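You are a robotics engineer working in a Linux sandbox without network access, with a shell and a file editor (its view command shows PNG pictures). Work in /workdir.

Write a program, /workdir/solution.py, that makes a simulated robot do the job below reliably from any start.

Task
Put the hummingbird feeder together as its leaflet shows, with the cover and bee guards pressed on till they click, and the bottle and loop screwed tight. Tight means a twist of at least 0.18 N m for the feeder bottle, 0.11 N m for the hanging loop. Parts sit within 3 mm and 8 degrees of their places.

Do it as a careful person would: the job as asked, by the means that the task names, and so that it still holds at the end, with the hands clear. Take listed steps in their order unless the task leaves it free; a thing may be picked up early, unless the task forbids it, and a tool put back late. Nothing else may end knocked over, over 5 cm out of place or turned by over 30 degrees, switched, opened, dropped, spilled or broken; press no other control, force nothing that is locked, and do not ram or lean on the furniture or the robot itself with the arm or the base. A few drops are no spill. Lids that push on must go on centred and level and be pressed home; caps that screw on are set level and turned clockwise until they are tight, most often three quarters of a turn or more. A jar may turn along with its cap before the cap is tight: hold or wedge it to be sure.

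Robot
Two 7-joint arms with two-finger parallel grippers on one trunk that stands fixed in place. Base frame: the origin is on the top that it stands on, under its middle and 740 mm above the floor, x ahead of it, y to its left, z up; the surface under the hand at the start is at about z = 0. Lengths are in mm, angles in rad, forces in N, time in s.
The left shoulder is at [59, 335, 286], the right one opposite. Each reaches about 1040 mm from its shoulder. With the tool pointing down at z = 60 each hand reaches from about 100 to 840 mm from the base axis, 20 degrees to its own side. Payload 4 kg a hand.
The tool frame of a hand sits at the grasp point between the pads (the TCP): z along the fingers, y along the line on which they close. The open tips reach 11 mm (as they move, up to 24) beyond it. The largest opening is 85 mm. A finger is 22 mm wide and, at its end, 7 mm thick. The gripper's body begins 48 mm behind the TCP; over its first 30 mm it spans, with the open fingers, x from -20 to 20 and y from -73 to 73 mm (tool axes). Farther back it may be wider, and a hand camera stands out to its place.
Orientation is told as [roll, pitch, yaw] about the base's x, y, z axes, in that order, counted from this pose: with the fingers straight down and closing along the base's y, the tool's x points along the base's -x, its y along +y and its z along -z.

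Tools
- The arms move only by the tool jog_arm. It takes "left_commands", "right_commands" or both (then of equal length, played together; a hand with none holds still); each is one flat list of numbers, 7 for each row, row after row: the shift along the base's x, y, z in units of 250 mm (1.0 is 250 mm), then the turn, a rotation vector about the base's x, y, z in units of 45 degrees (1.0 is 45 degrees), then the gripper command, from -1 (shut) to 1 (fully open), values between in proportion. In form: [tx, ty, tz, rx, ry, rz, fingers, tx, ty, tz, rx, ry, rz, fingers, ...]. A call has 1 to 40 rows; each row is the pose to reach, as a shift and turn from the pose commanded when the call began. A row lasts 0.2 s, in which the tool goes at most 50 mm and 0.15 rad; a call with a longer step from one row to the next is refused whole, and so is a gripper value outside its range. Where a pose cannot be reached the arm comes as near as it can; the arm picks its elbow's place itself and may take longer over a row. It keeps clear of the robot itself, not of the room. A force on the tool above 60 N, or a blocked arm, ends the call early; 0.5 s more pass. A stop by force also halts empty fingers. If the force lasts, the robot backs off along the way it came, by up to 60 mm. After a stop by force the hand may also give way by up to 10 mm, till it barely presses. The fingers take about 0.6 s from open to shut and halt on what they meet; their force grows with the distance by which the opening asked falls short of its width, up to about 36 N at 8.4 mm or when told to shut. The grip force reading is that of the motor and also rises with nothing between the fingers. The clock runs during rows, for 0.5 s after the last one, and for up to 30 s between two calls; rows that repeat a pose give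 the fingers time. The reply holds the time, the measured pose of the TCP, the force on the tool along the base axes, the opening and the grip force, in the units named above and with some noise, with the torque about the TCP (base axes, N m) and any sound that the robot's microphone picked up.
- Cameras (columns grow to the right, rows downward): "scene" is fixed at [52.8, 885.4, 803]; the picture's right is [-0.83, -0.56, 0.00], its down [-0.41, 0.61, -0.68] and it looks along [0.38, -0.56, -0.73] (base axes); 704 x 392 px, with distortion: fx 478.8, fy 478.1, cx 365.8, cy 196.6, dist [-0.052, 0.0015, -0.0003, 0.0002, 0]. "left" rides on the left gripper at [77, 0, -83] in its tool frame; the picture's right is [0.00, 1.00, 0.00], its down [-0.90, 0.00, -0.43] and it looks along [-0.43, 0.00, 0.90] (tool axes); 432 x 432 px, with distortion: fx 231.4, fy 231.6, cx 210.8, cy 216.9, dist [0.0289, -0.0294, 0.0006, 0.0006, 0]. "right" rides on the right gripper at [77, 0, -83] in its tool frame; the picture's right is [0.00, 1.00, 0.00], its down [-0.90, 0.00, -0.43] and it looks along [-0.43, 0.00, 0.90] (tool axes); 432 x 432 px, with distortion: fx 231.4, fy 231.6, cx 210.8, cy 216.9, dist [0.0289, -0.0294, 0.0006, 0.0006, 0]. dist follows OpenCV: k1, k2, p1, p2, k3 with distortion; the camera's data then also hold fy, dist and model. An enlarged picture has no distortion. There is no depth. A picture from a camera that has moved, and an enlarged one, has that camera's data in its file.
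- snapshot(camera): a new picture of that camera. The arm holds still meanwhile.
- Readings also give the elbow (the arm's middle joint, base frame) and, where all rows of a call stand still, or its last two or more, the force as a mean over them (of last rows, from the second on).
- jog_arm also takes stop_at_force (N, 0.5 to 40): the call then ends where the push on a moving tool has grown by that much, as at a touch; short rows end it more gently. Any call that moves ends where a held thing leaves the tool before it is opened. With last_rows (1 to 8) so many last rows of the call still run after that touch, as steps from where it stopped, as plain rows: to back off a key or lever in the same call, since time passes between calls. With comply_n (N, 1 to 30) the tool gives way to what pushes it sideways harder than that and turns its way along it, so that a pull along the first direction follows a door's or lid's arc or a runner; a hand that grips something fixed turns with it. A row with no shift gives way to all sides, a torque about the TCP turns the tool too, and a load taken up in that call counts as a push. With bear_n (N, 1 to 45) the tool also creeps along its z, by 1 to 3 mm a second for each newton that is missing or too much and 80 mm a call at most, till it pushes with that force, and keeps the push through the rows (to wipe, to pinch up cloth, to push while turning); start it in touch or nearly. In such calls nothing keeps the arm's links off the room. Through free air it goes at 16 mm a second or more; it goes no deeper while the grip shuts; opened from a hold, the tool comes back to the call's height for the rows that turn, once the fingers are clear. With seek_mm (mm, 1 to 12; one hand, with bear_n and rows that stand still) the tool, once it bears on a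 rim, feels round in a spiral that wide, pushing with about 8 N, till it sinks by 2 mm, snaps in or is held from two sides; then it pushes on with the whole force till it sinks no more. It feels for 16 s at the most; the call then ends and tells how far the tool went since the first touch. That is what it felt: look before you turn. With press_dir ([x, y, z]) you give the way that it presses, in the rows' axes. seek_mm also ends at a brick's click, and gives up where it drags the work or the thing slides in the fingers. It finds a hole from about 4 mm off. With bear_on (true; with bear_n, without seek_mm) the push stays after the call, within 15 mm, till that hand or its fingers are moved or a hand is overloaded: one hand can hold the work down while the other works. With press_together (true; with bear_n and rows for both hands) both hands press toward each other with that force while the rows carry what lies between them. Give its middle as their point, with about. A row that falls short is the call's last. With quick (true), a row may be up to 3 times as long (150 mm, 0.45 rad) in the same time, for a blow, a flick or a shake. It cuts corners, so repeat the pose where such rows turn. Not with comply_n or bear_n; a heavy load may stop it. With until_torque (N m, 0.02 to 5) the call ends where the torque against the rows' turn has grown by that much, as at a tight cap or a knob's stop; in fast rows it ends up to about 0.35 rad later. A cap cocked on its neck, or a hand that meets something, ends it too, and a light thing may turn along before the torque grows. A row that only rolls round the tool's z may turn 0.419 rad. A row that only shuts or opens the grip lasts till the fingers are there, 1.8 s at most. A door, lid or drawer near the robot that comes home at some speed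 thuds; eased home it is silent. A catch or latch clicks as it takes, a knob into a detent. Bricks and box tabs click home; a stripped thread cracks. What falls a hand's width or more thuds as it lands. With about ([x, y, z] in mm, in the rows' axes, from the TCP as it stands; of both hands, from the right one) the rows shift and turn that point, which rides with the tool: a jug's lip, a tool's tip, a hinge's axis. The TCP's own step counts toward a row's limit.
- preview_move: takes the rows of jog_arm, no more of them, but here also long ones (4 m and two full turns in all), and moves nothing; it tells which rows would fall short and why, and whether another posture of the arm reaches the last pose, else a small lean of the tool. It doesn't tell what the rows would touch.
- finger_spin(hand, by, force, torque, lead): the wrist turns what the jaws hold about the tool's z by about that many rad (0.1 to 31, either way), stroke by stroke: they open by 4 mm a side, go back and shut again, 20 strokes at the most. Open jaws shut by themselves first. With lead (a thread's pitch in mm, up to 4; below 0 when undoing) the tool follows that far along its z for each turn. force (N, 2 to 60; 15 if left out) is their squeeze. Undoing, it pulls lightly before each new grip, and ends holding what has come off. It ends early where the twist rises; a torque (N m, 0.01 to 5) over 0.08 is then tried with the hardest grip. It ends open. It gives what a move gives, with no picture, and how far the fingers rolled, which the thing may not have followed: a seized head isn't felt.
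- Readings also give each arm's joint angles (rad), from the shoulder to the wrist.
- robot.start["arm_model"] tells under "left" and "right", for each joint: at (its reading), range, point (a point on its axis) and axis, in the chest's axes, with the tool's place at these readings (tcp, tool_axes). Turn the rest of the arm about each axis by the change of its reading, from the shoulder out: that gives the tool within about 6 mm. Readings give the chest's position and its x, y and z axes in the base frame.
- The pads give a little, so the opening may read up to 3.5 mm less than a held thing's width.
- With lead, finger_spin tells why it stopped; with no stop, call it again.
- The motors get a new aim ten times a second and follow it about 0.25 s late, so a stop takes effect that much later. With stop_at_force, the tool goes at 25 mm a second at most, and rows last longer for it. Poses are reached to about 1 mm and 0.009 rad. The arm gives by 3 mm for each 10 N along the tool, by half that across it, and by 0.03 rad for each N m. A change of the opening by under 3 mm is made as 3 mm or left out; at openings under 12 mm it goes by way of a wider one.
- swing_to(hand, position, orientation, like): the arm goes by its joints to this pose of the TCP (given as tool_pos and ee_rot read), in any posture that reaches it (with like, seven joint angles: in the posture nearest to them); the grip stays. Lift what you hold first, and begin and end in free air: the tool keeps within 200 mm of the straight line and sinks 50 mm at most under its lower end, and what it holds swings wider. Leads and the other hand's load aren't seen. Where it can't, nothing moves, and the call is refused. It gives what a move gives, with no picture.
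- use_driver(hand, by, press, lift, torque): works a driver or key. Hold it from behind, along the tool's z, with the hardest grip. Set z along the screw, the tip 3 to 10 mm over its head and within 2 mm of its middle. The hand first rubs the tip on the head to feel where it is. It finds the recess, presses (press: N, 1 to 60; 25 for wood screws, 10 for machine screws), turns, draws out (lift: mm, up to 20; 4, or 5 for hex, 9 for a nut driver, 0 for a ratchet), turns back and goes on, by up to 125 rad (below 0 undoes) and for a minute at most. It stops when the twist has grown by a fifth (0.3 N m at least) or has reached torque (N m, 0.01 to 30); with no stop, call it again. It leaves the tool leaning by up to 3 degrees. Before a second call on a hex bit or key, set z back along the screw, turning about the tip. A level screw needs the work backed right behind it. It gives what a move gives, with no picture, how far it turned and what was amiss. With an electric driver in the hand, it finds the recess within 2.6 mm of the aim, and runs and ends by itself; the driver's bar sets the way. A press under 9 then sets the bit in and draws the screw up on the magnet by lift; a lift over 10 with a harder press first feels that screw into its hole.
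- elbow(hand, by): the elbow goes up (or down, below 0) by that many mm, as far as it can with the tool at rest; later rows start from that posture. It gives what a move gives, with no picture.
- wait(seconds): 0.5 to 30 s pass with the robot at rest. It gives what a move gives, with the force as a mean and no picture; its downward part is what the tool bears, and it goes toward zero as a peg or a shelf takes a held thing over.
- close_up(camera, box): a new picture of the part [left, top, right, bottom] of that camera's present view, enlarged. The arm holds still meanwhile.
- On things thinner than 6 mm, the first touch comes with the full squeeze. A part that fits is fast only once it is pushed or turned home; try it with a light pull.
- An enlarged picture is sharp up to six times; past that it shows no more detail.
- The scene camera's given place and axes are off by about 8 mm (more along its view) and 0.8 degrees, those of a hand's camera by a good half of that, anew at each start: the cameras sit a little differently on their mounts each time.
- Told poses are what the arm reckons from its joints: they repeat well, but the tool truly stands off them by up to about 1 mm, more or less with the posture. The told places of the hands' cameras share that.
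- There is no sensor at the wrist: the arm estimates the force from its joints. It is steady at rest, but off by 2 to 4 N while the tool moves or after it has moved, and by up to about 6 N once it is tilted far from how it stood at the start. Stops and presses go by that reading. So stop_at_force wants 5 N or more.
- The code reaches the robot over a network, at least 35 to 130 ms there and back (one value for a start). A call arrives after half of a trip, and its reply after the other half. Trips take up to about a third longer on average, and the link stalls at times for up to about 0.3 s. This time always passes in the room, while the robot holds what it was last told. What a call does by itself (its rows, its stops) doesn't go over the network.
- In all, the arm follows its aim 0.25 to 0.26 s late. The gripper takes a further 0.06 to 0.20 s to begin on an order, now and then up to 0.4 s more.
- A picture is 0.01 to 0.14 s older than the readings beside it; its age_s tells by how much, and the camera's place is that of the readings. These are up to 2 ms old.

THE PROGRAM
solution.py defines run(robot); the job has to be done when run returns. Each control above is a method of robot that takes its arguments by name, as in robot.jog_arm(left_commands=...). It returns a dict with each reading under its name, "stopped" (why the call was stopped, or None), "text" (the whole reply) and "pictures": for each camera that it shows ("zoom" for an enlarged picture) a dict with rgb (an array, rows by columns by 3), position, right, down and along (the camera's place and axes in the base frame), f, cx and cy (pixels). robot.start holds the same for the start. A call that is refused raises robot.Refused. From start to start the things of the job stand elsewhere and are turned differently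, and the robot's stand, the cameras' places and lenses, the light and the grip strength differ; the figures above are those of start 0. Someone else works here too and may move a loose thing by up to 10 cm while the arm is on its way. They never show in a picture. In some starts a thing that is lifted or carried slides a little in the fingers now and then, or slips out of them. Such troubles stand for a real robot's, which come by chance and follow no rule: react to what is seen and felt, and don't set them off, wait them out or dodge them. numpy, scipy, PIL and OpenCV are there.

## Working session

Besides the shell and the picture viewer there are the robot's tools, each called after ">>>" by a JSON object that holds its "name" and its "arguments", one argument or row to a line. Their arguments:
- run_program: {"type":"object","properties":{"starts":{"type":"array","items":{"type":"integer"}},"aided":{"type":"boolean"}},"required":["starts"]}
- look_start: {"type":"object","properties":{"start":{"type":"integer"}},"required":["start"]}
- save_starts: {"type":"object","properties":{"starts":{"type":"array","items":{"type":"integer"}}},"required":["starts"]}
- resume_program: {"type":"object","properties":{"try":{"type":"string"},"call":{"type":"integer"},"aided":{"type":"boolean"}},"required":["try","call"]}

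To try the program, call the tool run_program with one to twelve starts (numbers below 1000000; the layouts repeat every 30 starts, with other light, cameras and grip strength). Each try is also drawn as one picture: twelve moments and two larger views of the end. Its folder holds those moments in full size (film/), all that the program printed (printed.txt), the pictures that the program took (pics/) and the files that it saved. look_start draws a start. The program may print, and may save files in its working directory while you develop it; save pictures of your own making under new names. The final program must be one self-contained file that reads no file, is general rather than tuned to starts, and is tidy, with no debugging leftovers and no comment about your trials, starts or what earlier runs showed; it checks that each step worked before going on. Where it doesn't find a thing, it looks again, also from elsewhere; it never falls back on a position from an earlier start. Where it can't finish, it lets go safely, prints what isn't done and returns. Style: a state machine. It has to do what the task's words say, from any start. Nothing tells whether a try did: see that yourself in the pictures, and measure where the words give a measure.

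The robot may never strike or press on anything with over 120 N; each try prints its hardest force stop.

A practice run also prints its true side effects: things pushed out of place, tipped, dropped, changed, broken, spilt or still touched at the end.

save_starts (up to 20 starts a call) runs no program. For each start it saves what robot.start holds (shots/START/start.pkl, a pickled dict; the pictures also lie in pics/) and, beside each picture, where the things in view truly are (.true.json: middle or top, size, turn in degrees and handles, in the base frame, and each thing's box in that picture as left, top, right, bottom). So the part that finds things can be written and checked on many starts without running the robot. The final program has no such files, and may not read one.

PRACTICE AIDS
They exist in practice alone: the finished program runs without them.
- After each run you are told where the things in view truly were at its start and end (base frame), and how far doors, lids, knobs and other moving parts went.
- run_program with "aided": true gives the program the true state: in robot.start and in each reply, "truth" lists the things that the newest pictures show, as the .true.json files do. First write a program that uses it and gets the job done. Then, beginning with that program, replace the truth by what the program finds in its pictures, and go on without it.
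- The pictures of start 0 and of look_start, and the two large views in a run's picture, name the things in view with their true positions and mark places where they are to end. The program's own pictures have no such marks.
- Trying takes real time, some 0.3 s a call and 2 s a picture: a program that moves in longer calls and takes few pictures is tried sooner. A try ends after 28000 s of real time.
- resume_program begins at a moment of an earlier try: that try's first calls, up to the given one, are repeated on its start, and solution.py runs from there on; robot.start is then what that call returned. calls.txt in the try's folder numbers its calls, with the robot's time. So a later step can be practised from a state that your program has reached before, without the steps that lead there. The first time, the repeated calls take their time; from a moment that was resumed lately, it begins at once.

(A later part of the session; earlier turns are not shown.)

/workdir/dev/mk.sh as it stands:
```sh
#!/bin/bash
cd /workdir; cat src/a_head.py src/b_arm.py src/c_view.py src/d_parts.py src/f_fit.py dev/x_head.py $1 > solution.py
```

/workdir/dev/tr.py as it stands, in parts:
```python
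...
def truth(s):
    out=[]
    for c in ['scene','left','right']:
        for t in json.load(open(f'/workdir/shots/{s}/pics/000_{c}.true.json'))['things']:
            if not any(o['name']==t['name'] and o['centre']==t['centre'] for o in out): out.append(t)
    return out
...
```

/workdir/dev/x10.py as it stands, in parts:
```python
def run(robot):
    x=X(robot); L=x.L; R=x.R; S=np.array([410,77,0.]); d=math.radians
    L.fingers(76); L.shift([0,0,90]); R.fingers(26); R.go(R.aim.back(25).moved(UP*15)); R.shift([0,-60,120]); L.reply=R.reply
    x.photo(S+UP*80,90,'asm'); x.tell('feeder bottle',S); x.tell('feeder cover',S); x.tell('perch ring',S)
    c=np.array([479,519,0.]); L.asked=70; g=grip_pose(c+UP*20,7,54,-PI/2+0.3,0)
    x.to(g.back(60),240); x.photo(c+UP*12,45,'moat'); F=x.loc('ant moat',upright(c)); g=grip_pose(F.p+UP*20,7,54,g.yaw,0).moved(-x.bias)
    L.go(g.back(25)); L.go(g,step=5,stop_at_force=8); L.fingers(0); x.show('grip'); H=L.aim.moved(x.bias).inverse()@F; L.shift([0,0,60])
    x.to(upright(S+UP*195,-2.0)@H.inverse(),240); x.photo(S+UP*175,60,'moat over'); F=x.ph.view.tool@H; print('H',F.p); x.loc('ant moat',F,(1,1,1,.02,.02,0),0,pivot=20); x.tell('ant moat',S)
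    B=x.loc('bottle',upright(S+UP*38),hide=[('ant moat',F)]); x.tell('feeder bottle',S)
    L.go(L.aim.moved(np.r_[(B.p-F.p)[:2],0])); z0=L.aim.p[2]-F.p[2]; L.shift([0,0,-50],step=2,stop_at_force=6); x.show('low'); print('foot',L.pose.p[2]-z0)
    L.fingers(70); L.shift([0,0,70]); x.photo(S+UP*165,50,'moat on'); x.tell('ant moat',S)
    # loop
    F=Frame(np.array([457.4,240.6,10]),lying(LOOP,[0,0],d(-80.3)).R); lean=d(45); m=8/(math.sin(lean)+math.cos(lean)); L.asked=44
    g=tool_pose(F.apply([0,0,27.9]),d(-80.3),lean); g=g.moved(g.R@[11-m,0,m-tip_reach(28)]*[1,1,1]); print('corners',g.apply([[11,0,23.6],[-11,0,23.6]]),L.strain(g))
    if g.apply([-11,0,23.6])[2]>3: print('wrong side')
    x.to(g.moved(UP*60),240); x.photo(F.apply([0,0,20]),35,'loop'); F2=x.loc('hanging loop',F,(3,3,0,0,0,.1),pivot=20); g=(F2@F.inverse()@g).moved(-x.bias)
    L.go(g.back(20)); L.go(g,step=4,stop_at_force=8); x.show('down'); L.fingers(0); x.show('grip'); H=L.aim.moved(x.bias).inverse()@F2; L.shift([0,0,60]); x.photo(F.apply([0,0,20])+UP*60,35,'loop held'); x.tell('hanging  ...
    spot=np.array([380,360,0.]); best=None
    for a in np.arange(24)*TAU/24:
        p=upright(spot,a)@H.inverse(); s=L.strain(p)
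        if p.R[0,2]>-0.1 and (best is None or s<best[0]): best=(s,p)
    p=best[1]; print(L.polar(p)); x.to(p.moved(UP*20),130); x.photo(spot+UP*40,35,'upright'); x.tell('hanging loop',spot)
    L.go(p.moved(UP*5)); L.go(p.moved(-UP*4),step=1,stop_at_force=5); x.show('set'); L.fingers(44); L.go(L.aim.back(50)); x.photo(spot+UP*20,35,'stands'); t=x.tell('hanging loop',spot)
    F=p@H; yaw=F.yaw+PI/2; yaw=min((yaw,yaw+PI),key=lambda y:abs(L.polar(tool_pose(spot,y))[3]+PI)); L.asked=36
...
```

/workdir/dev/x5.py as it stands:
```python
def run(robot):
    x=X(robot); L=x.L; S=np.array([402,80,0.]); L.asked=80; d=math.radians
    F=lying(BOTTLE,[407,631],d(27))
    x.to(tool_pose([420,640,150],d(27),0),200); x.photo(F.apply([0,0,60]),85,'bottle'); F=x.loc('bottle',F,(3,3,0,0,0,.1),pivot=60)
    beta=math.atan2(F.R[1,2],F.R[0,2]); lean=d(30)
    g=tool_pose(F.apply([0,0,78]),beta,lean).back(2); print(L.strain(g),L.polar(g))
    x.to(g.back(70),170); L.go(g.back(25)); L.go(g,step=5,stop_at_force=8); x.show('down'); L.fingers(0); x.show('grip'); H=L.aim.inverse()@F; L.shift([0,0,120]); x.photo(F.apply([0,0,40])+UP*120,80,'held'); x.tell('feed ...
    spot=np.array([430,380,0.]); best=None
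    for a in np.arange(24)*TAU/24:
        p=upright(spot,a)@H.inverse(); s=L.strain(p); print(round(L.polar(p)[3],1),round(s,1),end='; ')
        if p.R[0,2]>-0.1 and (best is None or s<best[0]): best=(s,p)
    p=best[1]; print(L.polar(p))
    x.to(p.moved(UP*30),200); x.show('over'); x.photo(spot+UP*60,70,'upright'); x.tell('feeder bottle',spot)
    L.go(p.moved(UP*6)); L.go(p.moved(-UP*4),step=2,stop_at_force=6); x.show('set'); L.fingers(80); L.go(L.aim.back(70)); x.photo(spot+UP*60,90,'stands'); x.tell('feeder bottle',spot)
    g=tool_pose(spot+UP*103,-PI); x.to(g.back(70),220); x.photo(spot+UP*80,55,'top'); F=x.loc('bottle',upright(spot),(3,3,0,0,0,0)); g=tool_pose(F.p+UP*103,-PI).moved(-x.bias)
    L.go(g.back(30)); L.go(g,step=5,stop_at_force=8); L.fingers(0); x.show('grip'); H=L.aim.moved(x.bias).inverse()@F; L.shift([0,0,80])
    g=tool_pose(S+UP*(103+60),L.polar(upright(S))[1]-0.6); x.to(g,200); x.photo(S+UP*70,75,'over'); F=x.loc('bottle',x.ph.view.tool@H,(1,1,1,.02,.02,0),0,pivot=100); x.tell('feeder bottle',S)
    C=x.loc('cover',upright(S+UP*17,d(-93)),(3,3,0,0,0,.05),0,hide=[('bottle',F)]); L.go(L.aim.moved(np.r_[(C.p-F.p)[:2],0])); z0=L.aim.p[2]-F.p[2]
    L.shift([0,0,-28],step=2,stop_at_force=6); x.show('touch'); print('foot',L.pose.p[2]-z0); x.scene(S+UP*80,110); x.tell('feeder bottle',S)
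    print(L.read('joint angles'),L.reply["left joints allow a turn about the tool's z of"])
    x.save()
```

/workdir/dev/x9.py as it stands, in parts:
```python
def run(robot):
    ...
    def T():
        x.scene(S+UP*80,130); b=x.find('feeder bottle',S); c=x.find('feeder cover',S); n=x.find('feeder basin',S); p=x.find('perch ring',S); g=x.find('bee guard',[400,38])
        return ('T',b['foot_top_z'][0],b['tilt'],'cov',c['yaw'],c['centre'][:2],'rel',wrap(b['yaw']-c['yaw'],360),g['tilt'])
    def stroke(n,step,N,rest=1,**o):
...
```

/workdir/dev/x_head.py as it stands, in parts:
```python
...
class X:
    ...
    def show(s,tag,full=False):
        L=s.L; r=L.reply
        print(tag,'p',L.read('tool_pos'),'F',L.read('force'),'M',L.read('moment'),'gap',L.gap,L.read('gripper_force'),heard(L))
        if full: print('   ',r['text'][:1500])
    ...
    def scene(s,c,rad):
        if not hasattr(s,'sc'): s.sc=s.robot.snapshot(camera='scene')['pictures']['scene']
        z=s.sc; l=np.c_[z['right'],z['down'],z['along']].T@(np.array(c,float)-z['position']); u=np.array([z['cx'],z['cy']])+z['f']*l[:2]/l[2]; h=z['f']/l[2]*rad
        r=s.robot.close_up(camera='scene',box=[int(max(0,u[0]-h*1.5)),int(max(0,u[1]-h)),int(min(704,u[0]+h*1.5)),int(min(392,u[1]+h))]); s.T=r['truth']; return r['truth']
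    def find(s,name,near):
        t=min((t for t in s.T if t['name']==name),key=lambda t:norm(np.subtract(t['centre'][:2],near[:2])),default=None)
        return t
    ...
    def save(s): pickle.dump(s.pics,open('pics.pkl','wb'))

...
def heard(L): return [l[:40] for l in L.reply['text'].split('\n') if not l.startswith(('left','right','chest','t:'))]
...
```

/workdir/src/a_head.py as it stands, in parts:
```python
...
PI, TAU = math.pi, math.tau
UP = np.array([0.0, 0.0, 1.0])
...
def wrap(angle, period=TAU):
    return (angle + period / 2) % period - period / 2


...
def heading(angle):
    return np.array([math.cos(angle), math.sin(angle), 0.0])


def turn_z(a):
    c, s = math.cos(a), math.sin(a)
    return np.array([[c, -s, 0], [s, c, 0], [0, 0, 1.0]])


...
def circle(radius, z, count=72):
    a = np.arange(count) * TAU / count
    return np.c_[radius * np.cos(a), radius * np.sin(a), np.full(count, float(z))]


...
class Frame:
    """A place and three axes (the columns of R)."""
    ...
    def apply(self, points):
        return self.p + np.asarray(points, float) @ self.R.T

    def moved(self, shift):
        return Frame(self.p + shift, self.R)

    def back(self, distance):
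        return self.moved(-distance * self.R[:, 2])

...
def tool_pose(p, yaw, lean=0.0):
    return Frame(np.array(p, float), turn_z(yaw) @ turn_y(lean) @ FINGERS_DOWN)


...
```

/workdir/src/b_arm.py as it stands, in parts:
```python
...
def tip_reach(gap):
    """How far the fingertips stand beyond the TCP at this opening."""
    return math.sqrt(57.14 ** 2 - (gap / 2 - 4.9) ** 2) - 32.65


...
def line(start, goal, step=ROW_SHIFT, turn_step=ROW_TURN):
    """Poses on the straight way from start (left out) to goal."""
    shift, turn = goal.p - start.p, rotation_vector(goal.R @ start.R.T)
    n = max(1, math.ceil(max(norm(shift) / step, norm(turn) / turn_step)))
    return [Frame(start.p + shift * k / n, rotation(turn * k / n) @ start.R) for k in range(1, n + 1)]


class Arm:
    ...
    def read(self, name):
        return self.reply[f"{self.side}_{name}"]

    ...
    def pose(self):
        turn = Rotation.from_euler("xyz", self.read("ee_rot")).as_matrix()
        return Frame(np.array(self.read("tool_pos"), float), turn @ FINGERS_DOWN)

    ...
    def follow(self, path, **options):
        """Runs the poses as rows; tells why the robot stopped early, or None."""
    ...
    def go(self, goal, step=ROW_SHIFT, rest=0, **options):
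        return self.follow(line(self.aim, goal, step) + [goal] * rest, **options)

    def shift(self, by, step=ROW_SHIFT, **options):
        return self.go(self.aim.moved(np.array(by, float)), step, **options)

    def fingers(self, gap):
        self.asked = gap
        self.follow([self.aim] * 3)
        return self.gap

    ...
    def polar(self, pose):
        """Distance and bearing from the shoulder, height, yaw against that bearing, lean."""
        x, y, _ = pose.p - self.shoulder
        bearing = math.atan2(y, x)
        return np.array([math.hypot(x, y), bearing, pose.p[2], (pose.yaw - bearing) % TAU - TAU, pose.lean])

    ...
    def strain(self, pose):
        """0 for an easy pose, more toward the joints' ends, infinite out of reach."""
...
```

View /workdir/dev/a.png

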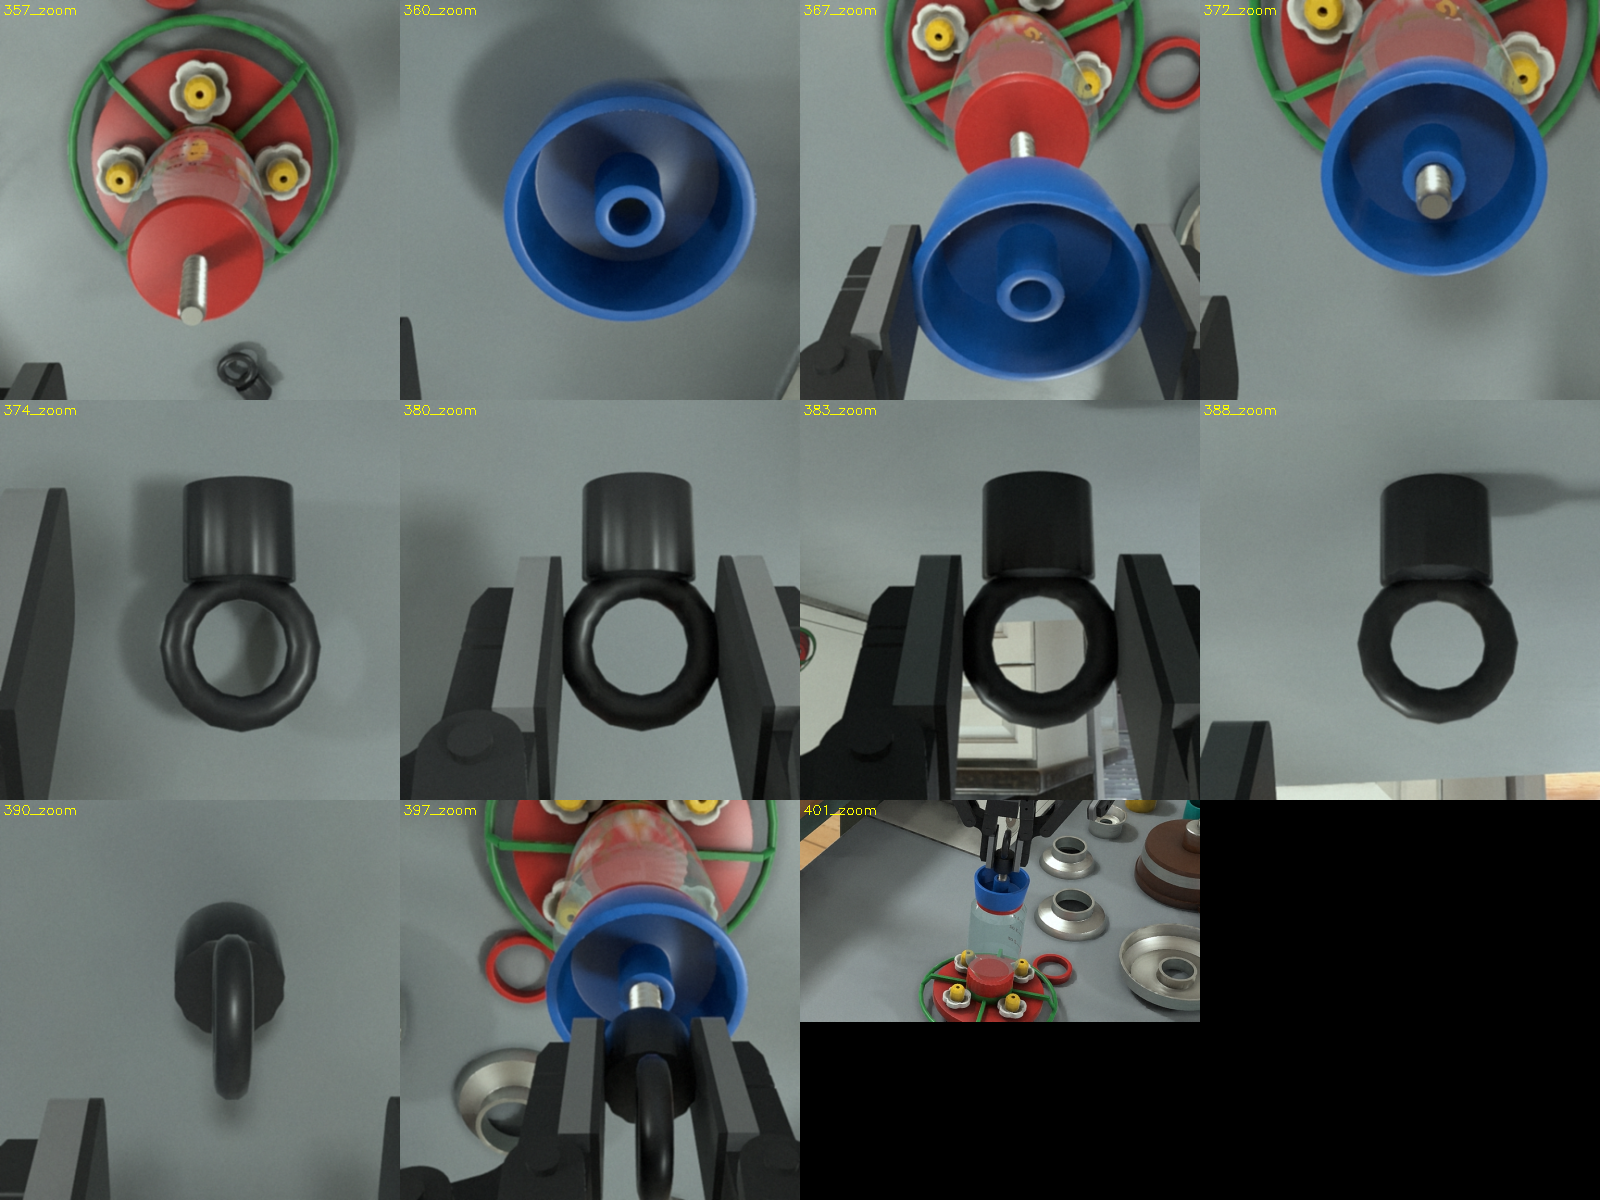

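```bash
cd /workdir && cat > dev/x11.py <<'EOF'
def run(robot):
    x=X(robot); L=x.L; R=x.R; S=np.array([417,75,0.]); L.asked=0; d=math.radians; tot=0
    def T():
        x.scene(S+UP*110,140); b=x.find('feeder bottle',S); c=x.find('feeder cover',S); l=x.find('hanging loop',S); m=x.find('ant moat',S)
        return ('T loop',l['centre'],l['foot_top_z'][0],l['tilt'],'rel',wrap(l['yaw']-b['yaw'],360),'b',b['centre'][:2],b['tilt'],'cov',c['yaw'],'moat',m['yaw'])
    def stroke(n,step,N,rest=1,**o):
        nonlocal tot
        a=L.aim; y=L.pose.yaw; path=[Frame(a.p,turn_z(-step*k)@a.R) for k in list(range(1,n+1))+[n]*rest]
        L.follow(path,**(dict(bear_n=N) if N else {}),**o); L.aim=L.pose
        tot+=(y-L.pose.yaw+.1)%TAU-.1
        print('%.3f'%tot,L.read('tool_pos'),L.read('force'),'M',L.read('moment')[2],heard(L),*T())
    def regrip(back):
        L.aim=L.pose; L.shift([0,0,0.3*L.read('force')[2]]); L.fingers(36); print('open',*T())
        n=round(back/(PI/8)); a=L.aim; L.follow([Frame(a.p,turn_z(PI/8*k)@a.R) for k in list(range(1,n+1))+[n]]); L.fingers(0); x.show('regrip'); print(*T())
    print(L.polar(L.aim), L.read('joint angles'))
    L.follow([L.aim]*3,bear_n=8); x.show('bear',True); print(*T()); L.aim=L.pose
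    L.follow([L.aim]*3,bear_n=10,seek_mm=3); x.show('seek',True); print(*T()); L.aim=L.pose
    for i in range(3): stroke(5,0.3,8)
    regrip(PI)
    for i in range(2): stroke(5,0.3,8)
    x.save()
EOF
dev/mk.sh dev/x11.py
```

```text
(no output)
```

>>> {"name": "resume_program", "arguments": {
  "try": "022_start0",
  "call": 346,
  "aided": true
}}

```text
start 0: the program ran to its end; ended at 526 s after 21 calls; force stops 0; side effects: feeder loop is still touched; picture: runs/023_start0/film.png
truly, at the start (base frame, mm): feeder basin middle [289.0, 342.0, 12.0], turned -92.0 degrees; perch ring middle [263.0, 168.0, 12.0], turned -84.0 degrees; feeder flower middle [351.0, 486.0, 5.0], turned -149.0 degrees; feeder flower middle [408.0, 285.0, 5.0], turned -116.0 degrees; feeder flower middle [521.0, 35.0, 5.0], turned 140.0 degrees; feeder flower middle [542.0, 130.0, 5.0], turned 59.0 degrees; ant moat middle [479.0, 519.0, 11.0], turned -110.0 degrees; feeder cover middle [196.0, 485.0, 17.0], turned -93.0 degrees; bee guard middle [406.0, 542.0, 7.0], turned 133.0 degrees; bee guard middle [406.0, 386.0, 7.0], turned -103.0 degrees; bee guard middle [496.0, 330.0, 7.0], turned 160.0 degrees; bee guard middle [382.0, 170.0, 7.0], turned -14.0 degrees; feeder bottle middle [407.0, 631.0, 28.0], turned 27.0 degrees; hanging loop middle [461.0, 219.0, 10.0], turned 10.0 degrees; feeder leaflet middle [634.0, 460.0, 133.0], turned -90.0 degrees; sealing ring middle [385.0, -20.0, 5.0], turned -90.0 degrees
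truly, at the end (base frame, mm): feeder basin middle [415.0, 72.0, 12.0], turned -111.0 degrees; perch ring middle [414.0, 72.0, 26.0], turned -114.0 degrees; feeder flower middle [376.0, 88.0, 33.0], turned -170.0 degrees; feeder flower middle [400.0, 34.0, 33.0], turned -47.0 degrees; feeder flower middle [429.0, 110.0, 33.0], turned -152.0 degrees; feeder flower middle [453.0, 57.0, 33.0], turned 39.0 degrees; ant moat middle [414.0, 73.0, 160.0], turned 139.0 degrees; feeder cover middle [415.0, 72.0, 34.0], turned -112.0 degrees; bee guard middle [377.0, 88.0, 42.0], turned 107.0 degrees; bee guard middle [430.0, 110.0, 42.0], turned -35.0 degrees; bee guard middle [453.0, 57.0, 42.0], turned 137.0 degrees; bee guard middle [399.0, 34.0, 42.0], turned 71.0 degrees; feeder bottle middle [415.0, 72.0, 111.0], turned -21.0 degrees; hanging loop middle [414.0, 72.0, 196.0], turned -140.0 degrees; medium fountain tier middle [410.0, -120.0, 14.0], turned -90.0 degrees; sealing ring middle [385.0, -20.0, 5.0], turned -90.0 degrees
.11, -0.04]
right_finger_gap: 26.0
right_gripper_force: 0.0
right_joint angles: [0.513, 0.771, 0.812, 2.292, -1.531, 1.733, 2.918]
right_elbow: [322.0, -190.9, 584.1]
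left joints allow a turn about the tool's z of: [6.283, -1.571]
chest position: [-0.1, 0.1, 285.8]
chest axes: [[1.0, 0.0, 0.0001], [0.0, 1.0, 0.0], [-0.0001, 0.0, 1.0]]
T loop [418.0, 74.0, 203.0] 182.0 0 rel -45.0 b [417.0, 75.0] 0 cov -116.0 moat 135.0
seek p [415.5, 72.9, 204.9] F [1.3, -0.3, 6.7] M [-0.04, 0.04, 0.01] gap 20.0 35.8 ['the left tool went since the first touch']
    t: 503.9
left_tool_pos: [415.5, 72.9, 204.9]
left_ee_rot: [0.0, -0.005, -1.223]
left_force: [1.3, -0.3, 6.7]
left_mean force: [-0.83, 0.28, 7.24]
left_moment: [-0.04, 0.04, 0.01]
left_finger_gap: 20.0
left_gripper_force: 35.8
left_joint angles: [0.648, 0.405, 0.037, 1.693, -0.019, 1.04, -2.522]
left_elbow: [195.1, 234.2, 672.9]
right_tool_pos: [396.0, -61.3, 203.4]
right_ee_rot: [-0.012, 1.189, -1.632]
right_force: [-0.6, -1.4, 3.6]
right_mean force: [-0.62, -1.19, 3.56]
right_moment: [-0.4, 0.11, -0.03]
right_finger_gap: 26.0
right_gripper_force: 0.0
right_joint angles: [0.513, 0.771, 0.812, 2.292, -1.531, 1.733, 2.918]
right_elbow: [322.0, -190.9, 584.1]
left joints allow a turn about the tool's z of: [6.283, -1.571]
the left tool went since the first touch: [-2.1, -1.7, -4.9]
chest position: [-0.1, 0.1, 285.8]
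chest axes: [[1.0, 0.0, 0.0001], [0.0, 1.0, 0.0], [-0.0001, 0.0, 1.0]]
T loop [416.0, 72.0, 198.0] 177.0 0 rel -51.0 b [416.0, 72.0] 0 cov -111.0 moat 140.0
1.493 [415.0, 72.7, 204.5] [2.7, 0.5, 8.0] M 0.06 [] T loop [415.0, 72.0, 198.0] 176.0 0 rel -136.0 b [415.0, 72.0] 0 cov -111.0 moat 140.0
2.997 [414.7, 72.3, 204.1] [2.9, 0.1, 8.9] M 0.12 [] T loop [415.0, 73.0, 198.0] 176.0 0 rel 138.0 b [415.0, 73.0] 0 cov -111.0 moat 140.0
4.493 [414.9, 72.5, 203.5] [2.4, -0.1, 7.9] M 0.0 [] T loop [415.0, 72.0, 197.0] 175.0 0 rel 52.0 b [415.0, 72.0] 0 cov -111.0 moat 140.0
open T loop [415.0, 72.0, 197.0] 175.0 0 rel 52.0 b [415.0, 72.0] 0 cov -111.0 moat 140.0
regrip p [413.4, 73.7, 201.0] F [-0.2, -0.1, -0.6] M [-0.15, -0.08, 0.07] gap 20.0 35.5 []
T loop [414.0, 74.0, 197.0] 176.0 1 rel 52.0 b [415.0, 74.0] 1 cov -111.0 moat 140.0
5.994 [414.1, 73.4, 200.2] [1.8, -1.1, 8.2] M 0.21 [] T loop [415.0, 73.0, 196.0] 175.0 0 rel -34.0 b [415.0, 73.0] 0 cov -112.0 moat 139.0
7.495 [414.8, 73.3, 199.7] [2.7, -0.6, 7.5] M 0.1 [] T loop [414.0, 72.0, 196.0] 175.0 0 rel -119.0 b [415.0, 72.0] 0 cov -112.0 moat 139.0
```

```bash
cd /workdir && head -c 1500 runs/023_start0/printed.txt; grep -n "allow a turn" -r runs/02[0-3]*/printed.txt | head
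```

```text
[439.35795202  -0.62032886 210.          -0.59567114  -0.        ] [0.632, 0.401, 0.021, 1.679, -0.01, 1.061, -2.532]
bear p [417.5, 74.6, 210.0] F [-1.9, 1.4, 7.3] M [0.2, 0.1, 0.22] gap 20.0 36.0 []
    t: 487.0
left_tool_pos: [417.5, 74.6, 210.0]
left_ee_rot: [0.0, -0.002, -1.216]
left_force: [-1.9, 1.4, 7.3]
left_mean force: [-1.74, 1.28, 6.87]
left_moment: [0.2, 0.1, 0.22]
left_finger_gap: 20.0
left_gripper_force: 36.0
left_joint angles: [0.632, 0.401, 0.021, 1.681, -0.01, 1.058, -2.532]
left_elbow: [196.2, 237.1, 673.1]
right_tool_pos: [396.0, -61.3, 203.4]
right_ee_rot: [-0.012, 1.189, -1.632]
right_force: [-0.6, -1.2, 3.5]
right_mean force: [-0.6, -1.19, 3.52]
right_moment: [-0.36, 0.11, -0.04]
right_finger_gap: 26.0
right_gripper_force: 0.0
right_joint angles: [0.513, 0.771, 0.812, 2.292, -1.531, 1.733, 2.918]
right_elbow: [322.0, -190.9, 584.1]
left joints allow a turn about the tool's z of: [6.283, -1.571]
chest position: [-0.1, 0.1, 285.8]
chest axes: [[1.0, 0.0, 0.0001], [0.0, 1.0, 0.0], [-0.0001, 0.0, 1.0]]
T loop [418.0, 74.0, 203.0] 182.0 0 rel -45.0 b [417.0, 75.0] 0 cov -116.0 moat 135.0
seek p [415.5, 72.9, 204.9] F [1.3, -0.3, 6.7] M [-0.04, 0.04, 0.01] gap 20.0 35.8 ['the left tool went since the first touch']
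    t: 503.9
left_tool_pos: [415.5, 72.9, 204.9]
left_ee_rot: [0.0, -0.005, -1.223]
left_force: [1.3, -0.3, 6.7]
left_mean force: [-0.83, 0.28, 7.24]
left_moment: [-0.04, 0.04, 0.01]
left_finger_gap: 20.0
left_gripper_force: 35.8
left_joint angles: runs/023_start0/printed.txt:22:left joints allow a turn about the tool's z of: [6.283, -1.571]
runs/023_start0/printed.txt:46:left joints allow a turn about the tool's z of: [6.283, -1.571]
```

```bash
cd /workdir && cat > dev/x12.py <<'EOF'
def run(robot):
    x=X(robot); L=x.L; R=x.R; S=np.array([415,72,0.]); L.asked=0; d=math.radians; tot=7.495
    def T():
        x.scene(S+UP*110,140); b=x.find('feeder bottle',S); c=x.find('feeder cover',S); l=x.find('hanging loop',S); m=x.find('ant moat',S)
        return ('T',l['centre'],l['foot_top_z'][0],l['tilt'],'rel',wrap(l['yaw']-b['yaw'],360),'b',b['centre'][:2],b['tilt'],'cov',c['yaw'],'b-c',wrap(b['yaw']-c['yaw'],360))
    def stroke(n,step,N,rest=1,**o):
        nonlocal tot
        a=L.aim; y=L.pose.yaw; path=[Frame(a.p,turn_z(-step*k)@a.R) for k in list(range(1,n+1))+[n]*rest]
        L.follow(path,**(dict(bear_n=N) if N else {}),**o); L.aim=L.pose
        tot+=(y-L.pose.yaw+.1)%TAU-.1
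        print('%.3f'%tot,L.read('tool_pos'),L.read('force'),'M',L.read('moment')[2],heard(L),*T())
    def regrip(back):
        L.aim=L.pose; p=L.pose.p; L.shift([0,0,0.3*L.read('force')[2]]); x.show('unl'); L.fingers(36); x.show('open'); L.aim=L.pose
        n=round(back/(PI/8)); L.go(Frame(np.r_[p[:2],p[2]+1],L.aim.R)); a=L.aim; L.follow([Frame(a.p,turn_z(PI/8*k)@a.R) for k in list(range(1,n+1))+[n]]); x.show('back'); L.fingers(0); x.show('regrip'); print(*T())
    for j in range(2):
        regrip(TAU)
        for i in range(4): stroke(5,0.3,8)
    x.save()
EOF
dev/mk.sh dev/x12.py; tail -3 runs/023_start0/calls.txt
```

```text
365 523.1 s close_up
366 526.2 s jog_arm
367 526.2 s close_up
```

>>> {"name": "resume_program", "arguments": {
  "try": "023_start0",
  "call": 367,
  "aided": true
}}

```text
start 0: the program ran to its end; ended at 573 s after 29 calls; force stops 0; side effects: feeder loop is still touched; picture: runs/024_start0/film.png
truly, at the start (base frame, mm): feeder basin middle [289.0, 342.0, 12.0], turned -92.0 degrees; perch ring middle [263.0, 168.0, 12.0], turned -84.0 degrees; feeder flower middle [351.0, 486.0, 5.0], turned -149.0 degrees; feeder flower middle [408.0, 285.0, 5.0], turned -116.0 degrees; feeder flower middle [521.0, 35.0, 5.0], turned 140.0 degrees; feeder flower middle [542.0, 130.0, 5.0], turned 59.0 degrees; ant moat middle [479.0, 519.0, 11.0], turned -110.0 degrees; feeder cover middle [196.0, 485.0, 17.0], turned -93.0 degrees; bee guard middle [406.0, 542.0, 7.0], turned 133.0 degrees; bee guard middle [406.0, 386.0, 7.0], turned -103.0 degrees; bee guard middle [496.0, 330.0, 7.0], turned 160.0 degrees; bee guard middle [382.0, 170.0, 7.0], turned -14.0 degrees; feeder bottle middle [407.0, 631.0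, 28.0], turned 27.0 degrees; hanging loop middle [461.0, 219.0, 10.0], turned 10.0 degrees; feeder leaflet middle [634.0, 460.0, 133.0], turned -90.0 degrees; sealing ring middle [385.0, -20.0, 5.0], turned -90.0 degrees
truly, at the end (base frame, mm): feeder basin middle [413.0, 78.0, 12.0], turned -146.0 degrees; perch ring middle [413.0, 78.0, 26.0], turned -148.0 degrees; feeder flower middle [390.0, 112.0, 33.0], turned 155.0 degrees; feeder flower middle [379.0, 54.0, 33.0], turned -82.0 degrees; feeder flower middle [446.0, 100.0, 33.0], turned 173.0 degrees; feeder flower middle [436.0, 43.0, 33.0], turned 5.0 degrees; ant moat middle [414.0, 78.0, 160.0], turned 135.0 degrees; feeder cover middle [413.0, 78.0, 34.0], turned -147.0 degrees; bee guard middle [391.0, 112.0, 42.0], turned 72.0 degrees; bee guard middle [447.0, 100.0, 42.0], turned -69.0 degrees; bee guard middle [435.0, 43.0, 42.0], turned 103.0 degrees; bee guard middle [379.0, 55.0, 42.0], turned 36.0 degrees; feeder bottle middle [413.0, 78.0, 110.0], turned -56.0 degrees; hanging loop middle [413.0, 78.0, 192.0], turned -107.0 degrees; medium fountain tier middle [410.0, -120.0, 14.0], turned -90.0 degrees; sealing ring middle [385.0, -20.0, 5.0], turned -90.0 degrees
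unl p [414.3, 73.6, 199.9] F [2.3, -0.6, 4.3] M [-0.1, 0.07, 0.1] gap 20.0 35.9 []
open p [414.3, 73.6, 199.9] F [0.7, 0.6, -0.6] M [-0.02, 0.1, 0.07] gap 36.0 0.1 []
back p [413.6, 75.1, 197.7] F [0.6, -0.6, -0.6] M [0.17, 0.21, 0.15] gap 36.0 0.1 []
regrip p [413.6, 75.0, 197.7] F [0.8, -1.2, -0.6] M [0.09, 0.17, 0.13] gap 19.6 36.0 []
T [413.0, 75.0, 197.0] 175.0 1 rel -119.0 b [414.0, 74.0] 1 cov -112.0 b-c 91.0
8.988 [412.8, 74.0, 197.1] [-1.1, -1.5, 8.3] M 0.22 [] T [413.0, 74.0, 196.0] 174.0 0 rel 159.0 b [413.0, 74.0] 0 cov -115.0 b-c 91.0
10.490 [412.9, 75.6, 196.4] [-1.4, 1.9, 8.3] M -0.04 [] T [413.0, 75.0, 195.0] 174.0 0 rel 76.0 b [413.0, 76.0] 0 cov -118.0 b-c 91.0
11.989 [414.7, 74.9, 195.7] [1.0, 1.5, 7.0] M 0.12 [] T [415.0, 75.0, 195.0] 173.0 0 rel -7.0 b [415.0, 75.0] 0 cov -122.0 b-c 92.0
13.490 [415.0, 74.7, 195.2] [1.7, 1.0, 7.3] M 0.16 [] T [415.0, 74.0, 194.0] 173.0 0 rel -92.0 b [415.0, 74.0] 0 cov -123.0 b-c 92.0
unl p [414.9, 74.7, 195.3] F [2.3, 0.6, 3.2] M [-0.02, 0.4, 0.15] gap 19.6 35.9 []
open p [414.8, 74.6, 195.2] F [1.1, 0.3, -2.3] M [-0.09, 0.31, 0.14] gap 36.4 0.0 []
back p [412.9, 77.0, 194.1] F [-0.3, 0.0, 0.9] M [0.1, -0.1, 0.18] gap 36.4 0.2 []
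regrip p [413.0, 77.0, 195.1] F [0.6, -0.8, 3.5] M [-0.02, -0.14, 0.01] gap 19.2 35.7 []
T [414.0, 77.0, 195.0] 173.0 1 rel -92.0 b [414.0, 75.0] 1 cov -122.0 b-c 91.0
14.995 [412.8, 77.1, 194.1] [-0.4, -1.0, 6.2] M 0.03 [] T [413.0, 76.0, 194.0] 172.0 1 rel -172.0 b [413.0, 76.0] 1 cov -128.0 b-c 91.0
16.490 [413.5, 77.7, 193.5] [-0.2, 1.5, 6.3] M 0.1 [] T [413.0, 77.0, 193.0] 172.0 0 rel 105.0 b [413.0, 77.0] 0 cov -131.0 b-c 91.0
17.994 [413.5, 77.3, 192.6] [0.6, -0.4, 8.2] M 0.02 [] T [413.0, 78.0, 193.0] 171.0 0 rel 19.0 b [413.0, 78.0] 0 cov -131.0 b-c 91.0
19.487 [412.5, 77.4, 192.3] [-2.0, 0.3, 8.7] M 0.11 [] T [413.0, 78.0, 192.0] 171.0 0 rel -51.0 b [413.0, 78.0] 0 cov -147.0 b-c 91.0
```

```bash
cd /workdir && cat dev/tr.py; python3 - <<'EOF'
import json,glob,collections
names=collections.Counter()
for s in range(30):
    seen={}
    for f in glob.glob(f'shots/{s}/pics/*.true.json'):
        d=json.load(open(f))
        if s==0 and 'scene' in f: print(json.dumps(d)[:900])
        d=d if isinstance(d,list) else d.get('things',d)
        for t in d: seen[(t['name'],tuple(t['centre']))]=t
    for k in seen: names[k[0]]+=1
print(names)
EOF
```

```text
import json,glob,collections,pickle
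def truth(s):
    out=[]
    for c in ['scene','left','right']:
        for t in json.load(open(f'/workdir/shots/{s}/pics/000_{c}.true.json'))['things']:
            if not any(o['name']==t['name'] and o['centre']==t['centre'] for o in out): out.append(t)
    return out
if __name__=='__main__':
  for s in range(40):
    T=truth(s); d=pickle.load(open(f'/workdir/shots/{s}/start.pkl','rb'))
    c=collections.Counter(t['name'] for t in T)
    print(s,len(T),d['left_tool_pos'],d['right_tool_pos'],d['pictures']['scene']['position'],c['feeder flower'],c['bee guard'],[ (t['name'][-6:],[int(x) for x in t['centre'][:2]],int(t['yaw'])) for t in T if t['name'] in('feeder basin','feeder bottle','feeder leaflet')])
  S=collections.defaultdict(list)
  for s in range(40):
    for t in truth(s): S[t['name']].append(t)
  import numpy as np
  for n,l in S.items():
    C=np.array([t['centre'] for t in l])
    print(n,len(l),C.min(0),C.max(0),collections.Counter((tuple(t['size']),t['tilt']) for t in l))
{"time_s": 0.0, "things": [{"name": "feeder basin", "centre": [289.0, 342.0, 12.0], "size": [110.0, 110.0, 24.0], "yaw": -92.0, "tilt": 0, "foot_top_z": [0.0, 24.0], "box": [394, 229, 449, 276]}, {"name": "perch ring", "centre": [263.0, 168.0, 12.0], "size": [149.0, 149.0, 24.0], "yaw": -84.0, "tilt": 0, "foot_top_z": [0.0, 24.0], "box": [435, 184, 502, 235]}, {"name": "feeder flower", "centre": [351.0, 486.0, 5.0], "size": [30.0, 30.0, 10.0], "yaw": -149.0, "tilt": 0, "foot_top_z": [0.0, 10.0], "box": [347, 283, 361, 299]}, {"name": "feeder flower", "centre": [408.0, 285.0, 5.0], "size": [30.0, 30.0, 10.0], "yaw": -116.0, "tilt": 0, "foot_top_z": [0.0, 10.0], "box": [379, 207, 393, 218]}, {"name": "feeder flower", "centre": [521.0, 35.0, 5.0], "size": [30.0, 30.0, 10.0], "yaw": 140.0, "tilt":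 0, "foot_top_z": [0.0, 10.0], "box": [394, 129, 406, 138]}, {"name": "feeder flower", "centre":
Counter({'feeder flower': 119, 'bee guard': 119, 'feeder basin': 30, 'perch ring': 30, 'ant moat': 30, 'feeder cover': 30, 'feeder bottle': 30, 'hanging loop': 30, 'sealing ring': 28, 'feeder leaflet': 24, 'medium fountain tier': 5, 'lid': 3, 'salad oil bottle': 1, 'fountain bowl': 1})
```

```bash
cd /workdir && cat > dev/lay.py <<'EOF'
import sys; sys.path.insert(0,'dev')
from tr import truth
import numpy as np, cv2, math
col={'feeder basin':(0,0,200),'perch ring':(0,160,0),'feeder flower':(200,200,200),'bee guard':(0,220,255),'ant moat':(220,80,0),'feeder cover':(80,80,255),'feeder bottle':(255,200,120),'hanging loop':(0,0,0)}
k=0.26; W,H=int(1200*k),int(850*k); tiles=[]
def px(x,y): return (int((850-y)*k),int((800-x)*k))
for s in range(30):
    im=np.full((H,W,3),120,np.uint8)
    cv2.circle(im,px(59,335),int(300*k),(150,150,150)); cv2.circle(im,px(59,335),3,(255,255,255),-1); cv2.circle(im,px(59,-335),int(690*k),(150,150,150)); cv2.line(im,px(0,0),px(800,0),(100,100,100))
    for t in truth(s):
        c=t['centre']; n=t['name']; C=col.get(n,(200,0,200))
        if n=='feeder bottle':
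            a=math.radians(t['yaw']); d=np.array([math.cos(a),math.sin(a)]); cv2.line(im,px(*(c[:2]-d*45)),px(*(c[:2]+d*15)),C,int(56*k)); cv2.line(im,px(*c[:2]),px(*(c[:2]+d*72)),C,2)
        elif n=='feeder leaflet':
            a=math.radians(t['yaw']); r=((c[0],c[1]),(t['size'][0],t['size'][1]),t['yaw']); b=cv2.boxPoints(r); cv2.polylines(im,[np.array([px(*p) for p in b])],True,(255,255,255))
        else: cv2.circle(im,px(*c[:2]),max(2,int(max(t['size'][:2])/2*k)),C,1 if n=='perch ring' else -1)
    cv2.putText(im,str(s),(3,14),0,0.5,(255,255,255)); im[:,0]=0; im[0]=0; tiles.append(im)
cv2.imwrite('dev/a.png',np.vstack([np.hstack(tiles[i:i+5]) for i in range(0,30,5)]))
EOF
python3 dev/lay.py
```

```text
(no output)
```

View /workdir/dev/a.png

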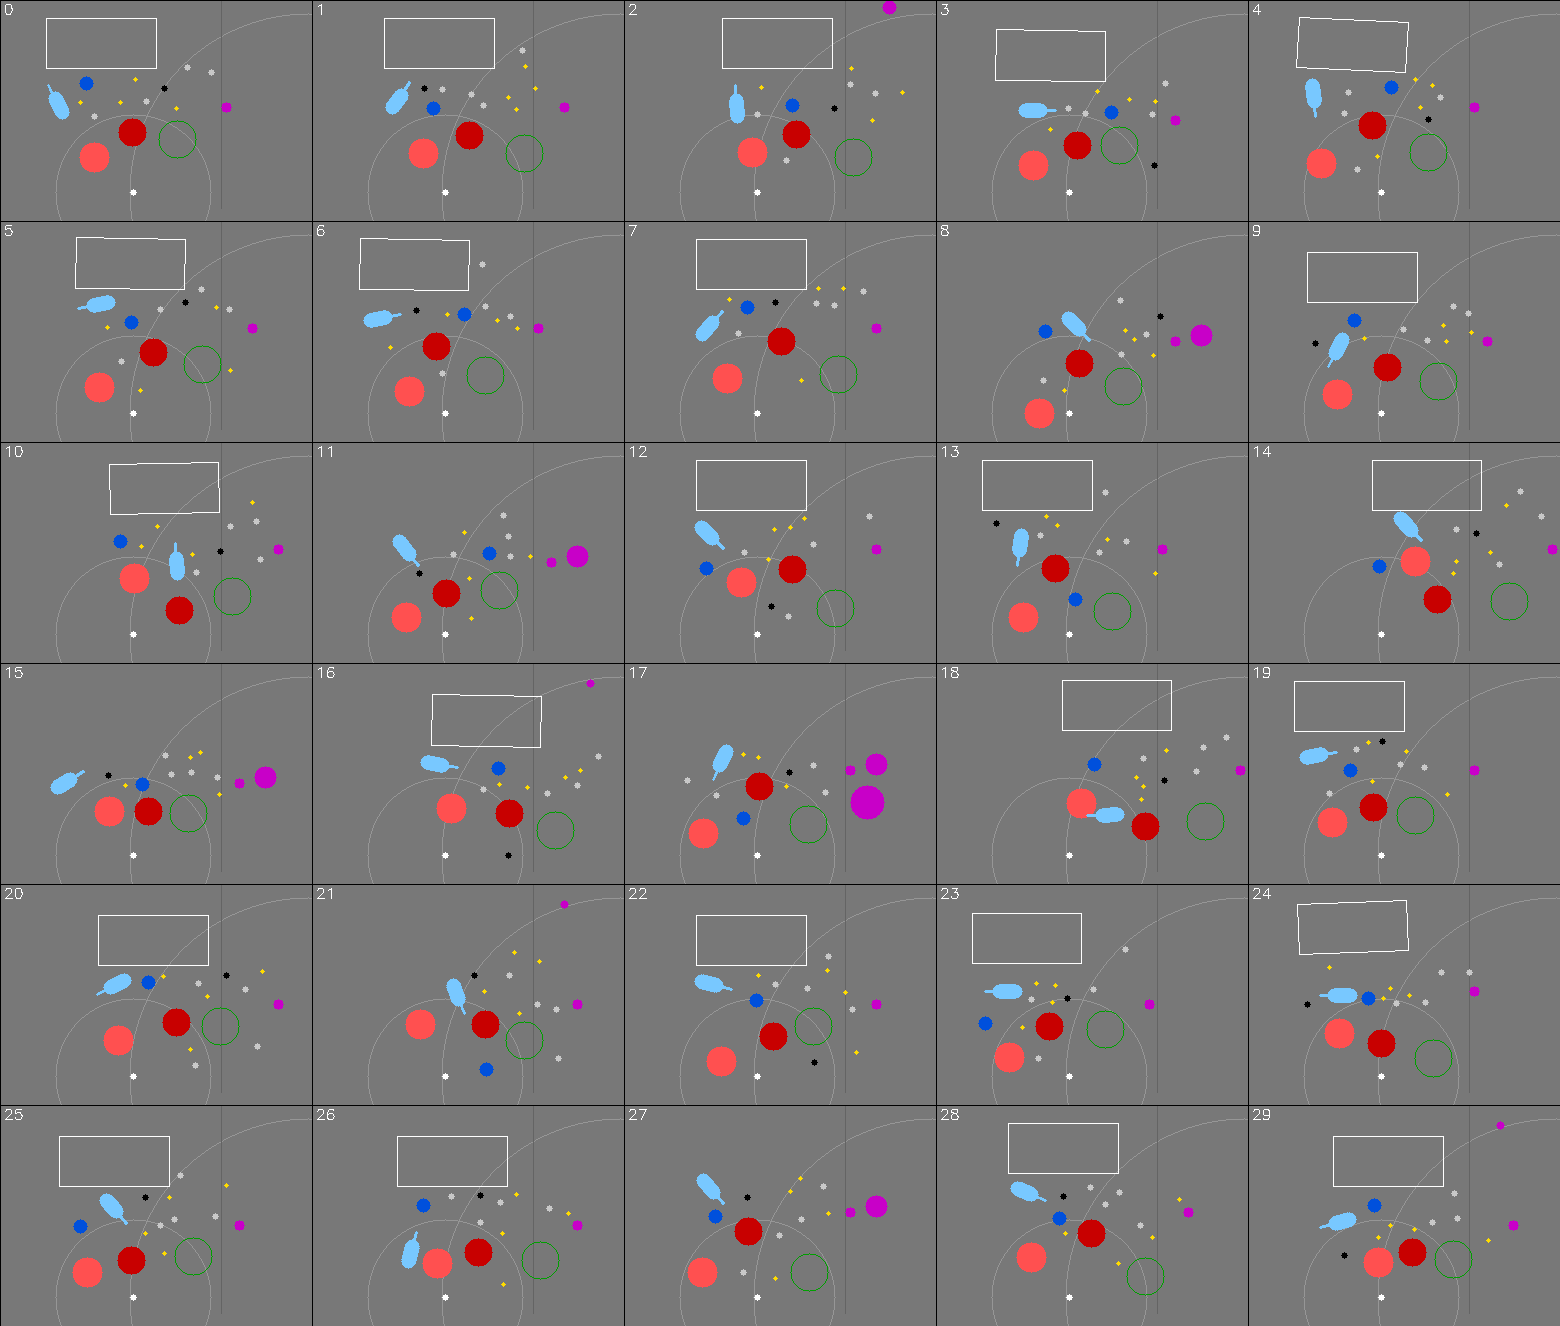

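```bash
cd /workdir && cat > dev/x13.py <<'EOF'
def run(robot):
    x=X(robot); L=x.L; R=x.R; S=np.array([413,78,0.]); L.asked=0; R.asked=26; d=math.radians; tot=0
    def T():
        x.scene(S+UP*110,140); b=x.find('feeder bottle',S); c=x.find('feeder cover',S); l=x.find('hanging loop',S); m=x.find('ant moat',S)
        return ('T',l['foot_top_z'][0],'rel',wrap(l['yaw']-b['yaw'],360),'b',b['centre'][:2],b['tilt'],'cov',c['yaw'],'b-c',wrap(b['yaw']-c['yaw'],360))
    def stroke(n,step,N,rest=2,**o):
        nonlocal tot
        a=L.aim; y=L.pose.yaw; path=[Frame(a.p,turn_z(-step*k)@a.R) for k in list(range(1,n+1))+[n]*rest]
        L.follow(path,**(dict(bear_n=N) if N else {}),**o); L.aim=L.pose
        tot+=(y-L.pose.yaw+.1)%TAU-.1
        print('%.3f'%tot,L.read('force'),'M',L.read('moment')[2],'Rt %.2f'%(np.array(L.reply['right_mean force'])@tan),L.reply['right_force'],heard(L)[1:],*T())
    print(L.polar(L.aim),L.read('joint angles'))
    b=d(-58); tan=heading(b-PI/2); g=tool_pose([0,0,0],b,d(60)); g=g.moved(S+41*heading(b)+UP*40.5-g.apply([-10,0,tip_reach(15)]))
    print(R.strain(g),R.strain(g.back(40)))
    R.go(g.back(40).moved(UP*110),rest=1); R.go(g.back(40),rest=1); print(R.pose.p-R.aim.p, R.go(g,step=4,stop_at_force=7), R.pose.p-g.p); print(R.fingers(0),R.read('joint angles')); L.reply=R.reply
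    stroke(1,0,15)
    for i in range(16): stroke(1,0.06,15)
    robot.snapshot(camera='right'); x.save()
EOF
dev/mk.sh dev/x13.py; tail -1 runs/024_start0/calls.txt
```

```text
396 572.8 s close_up
```

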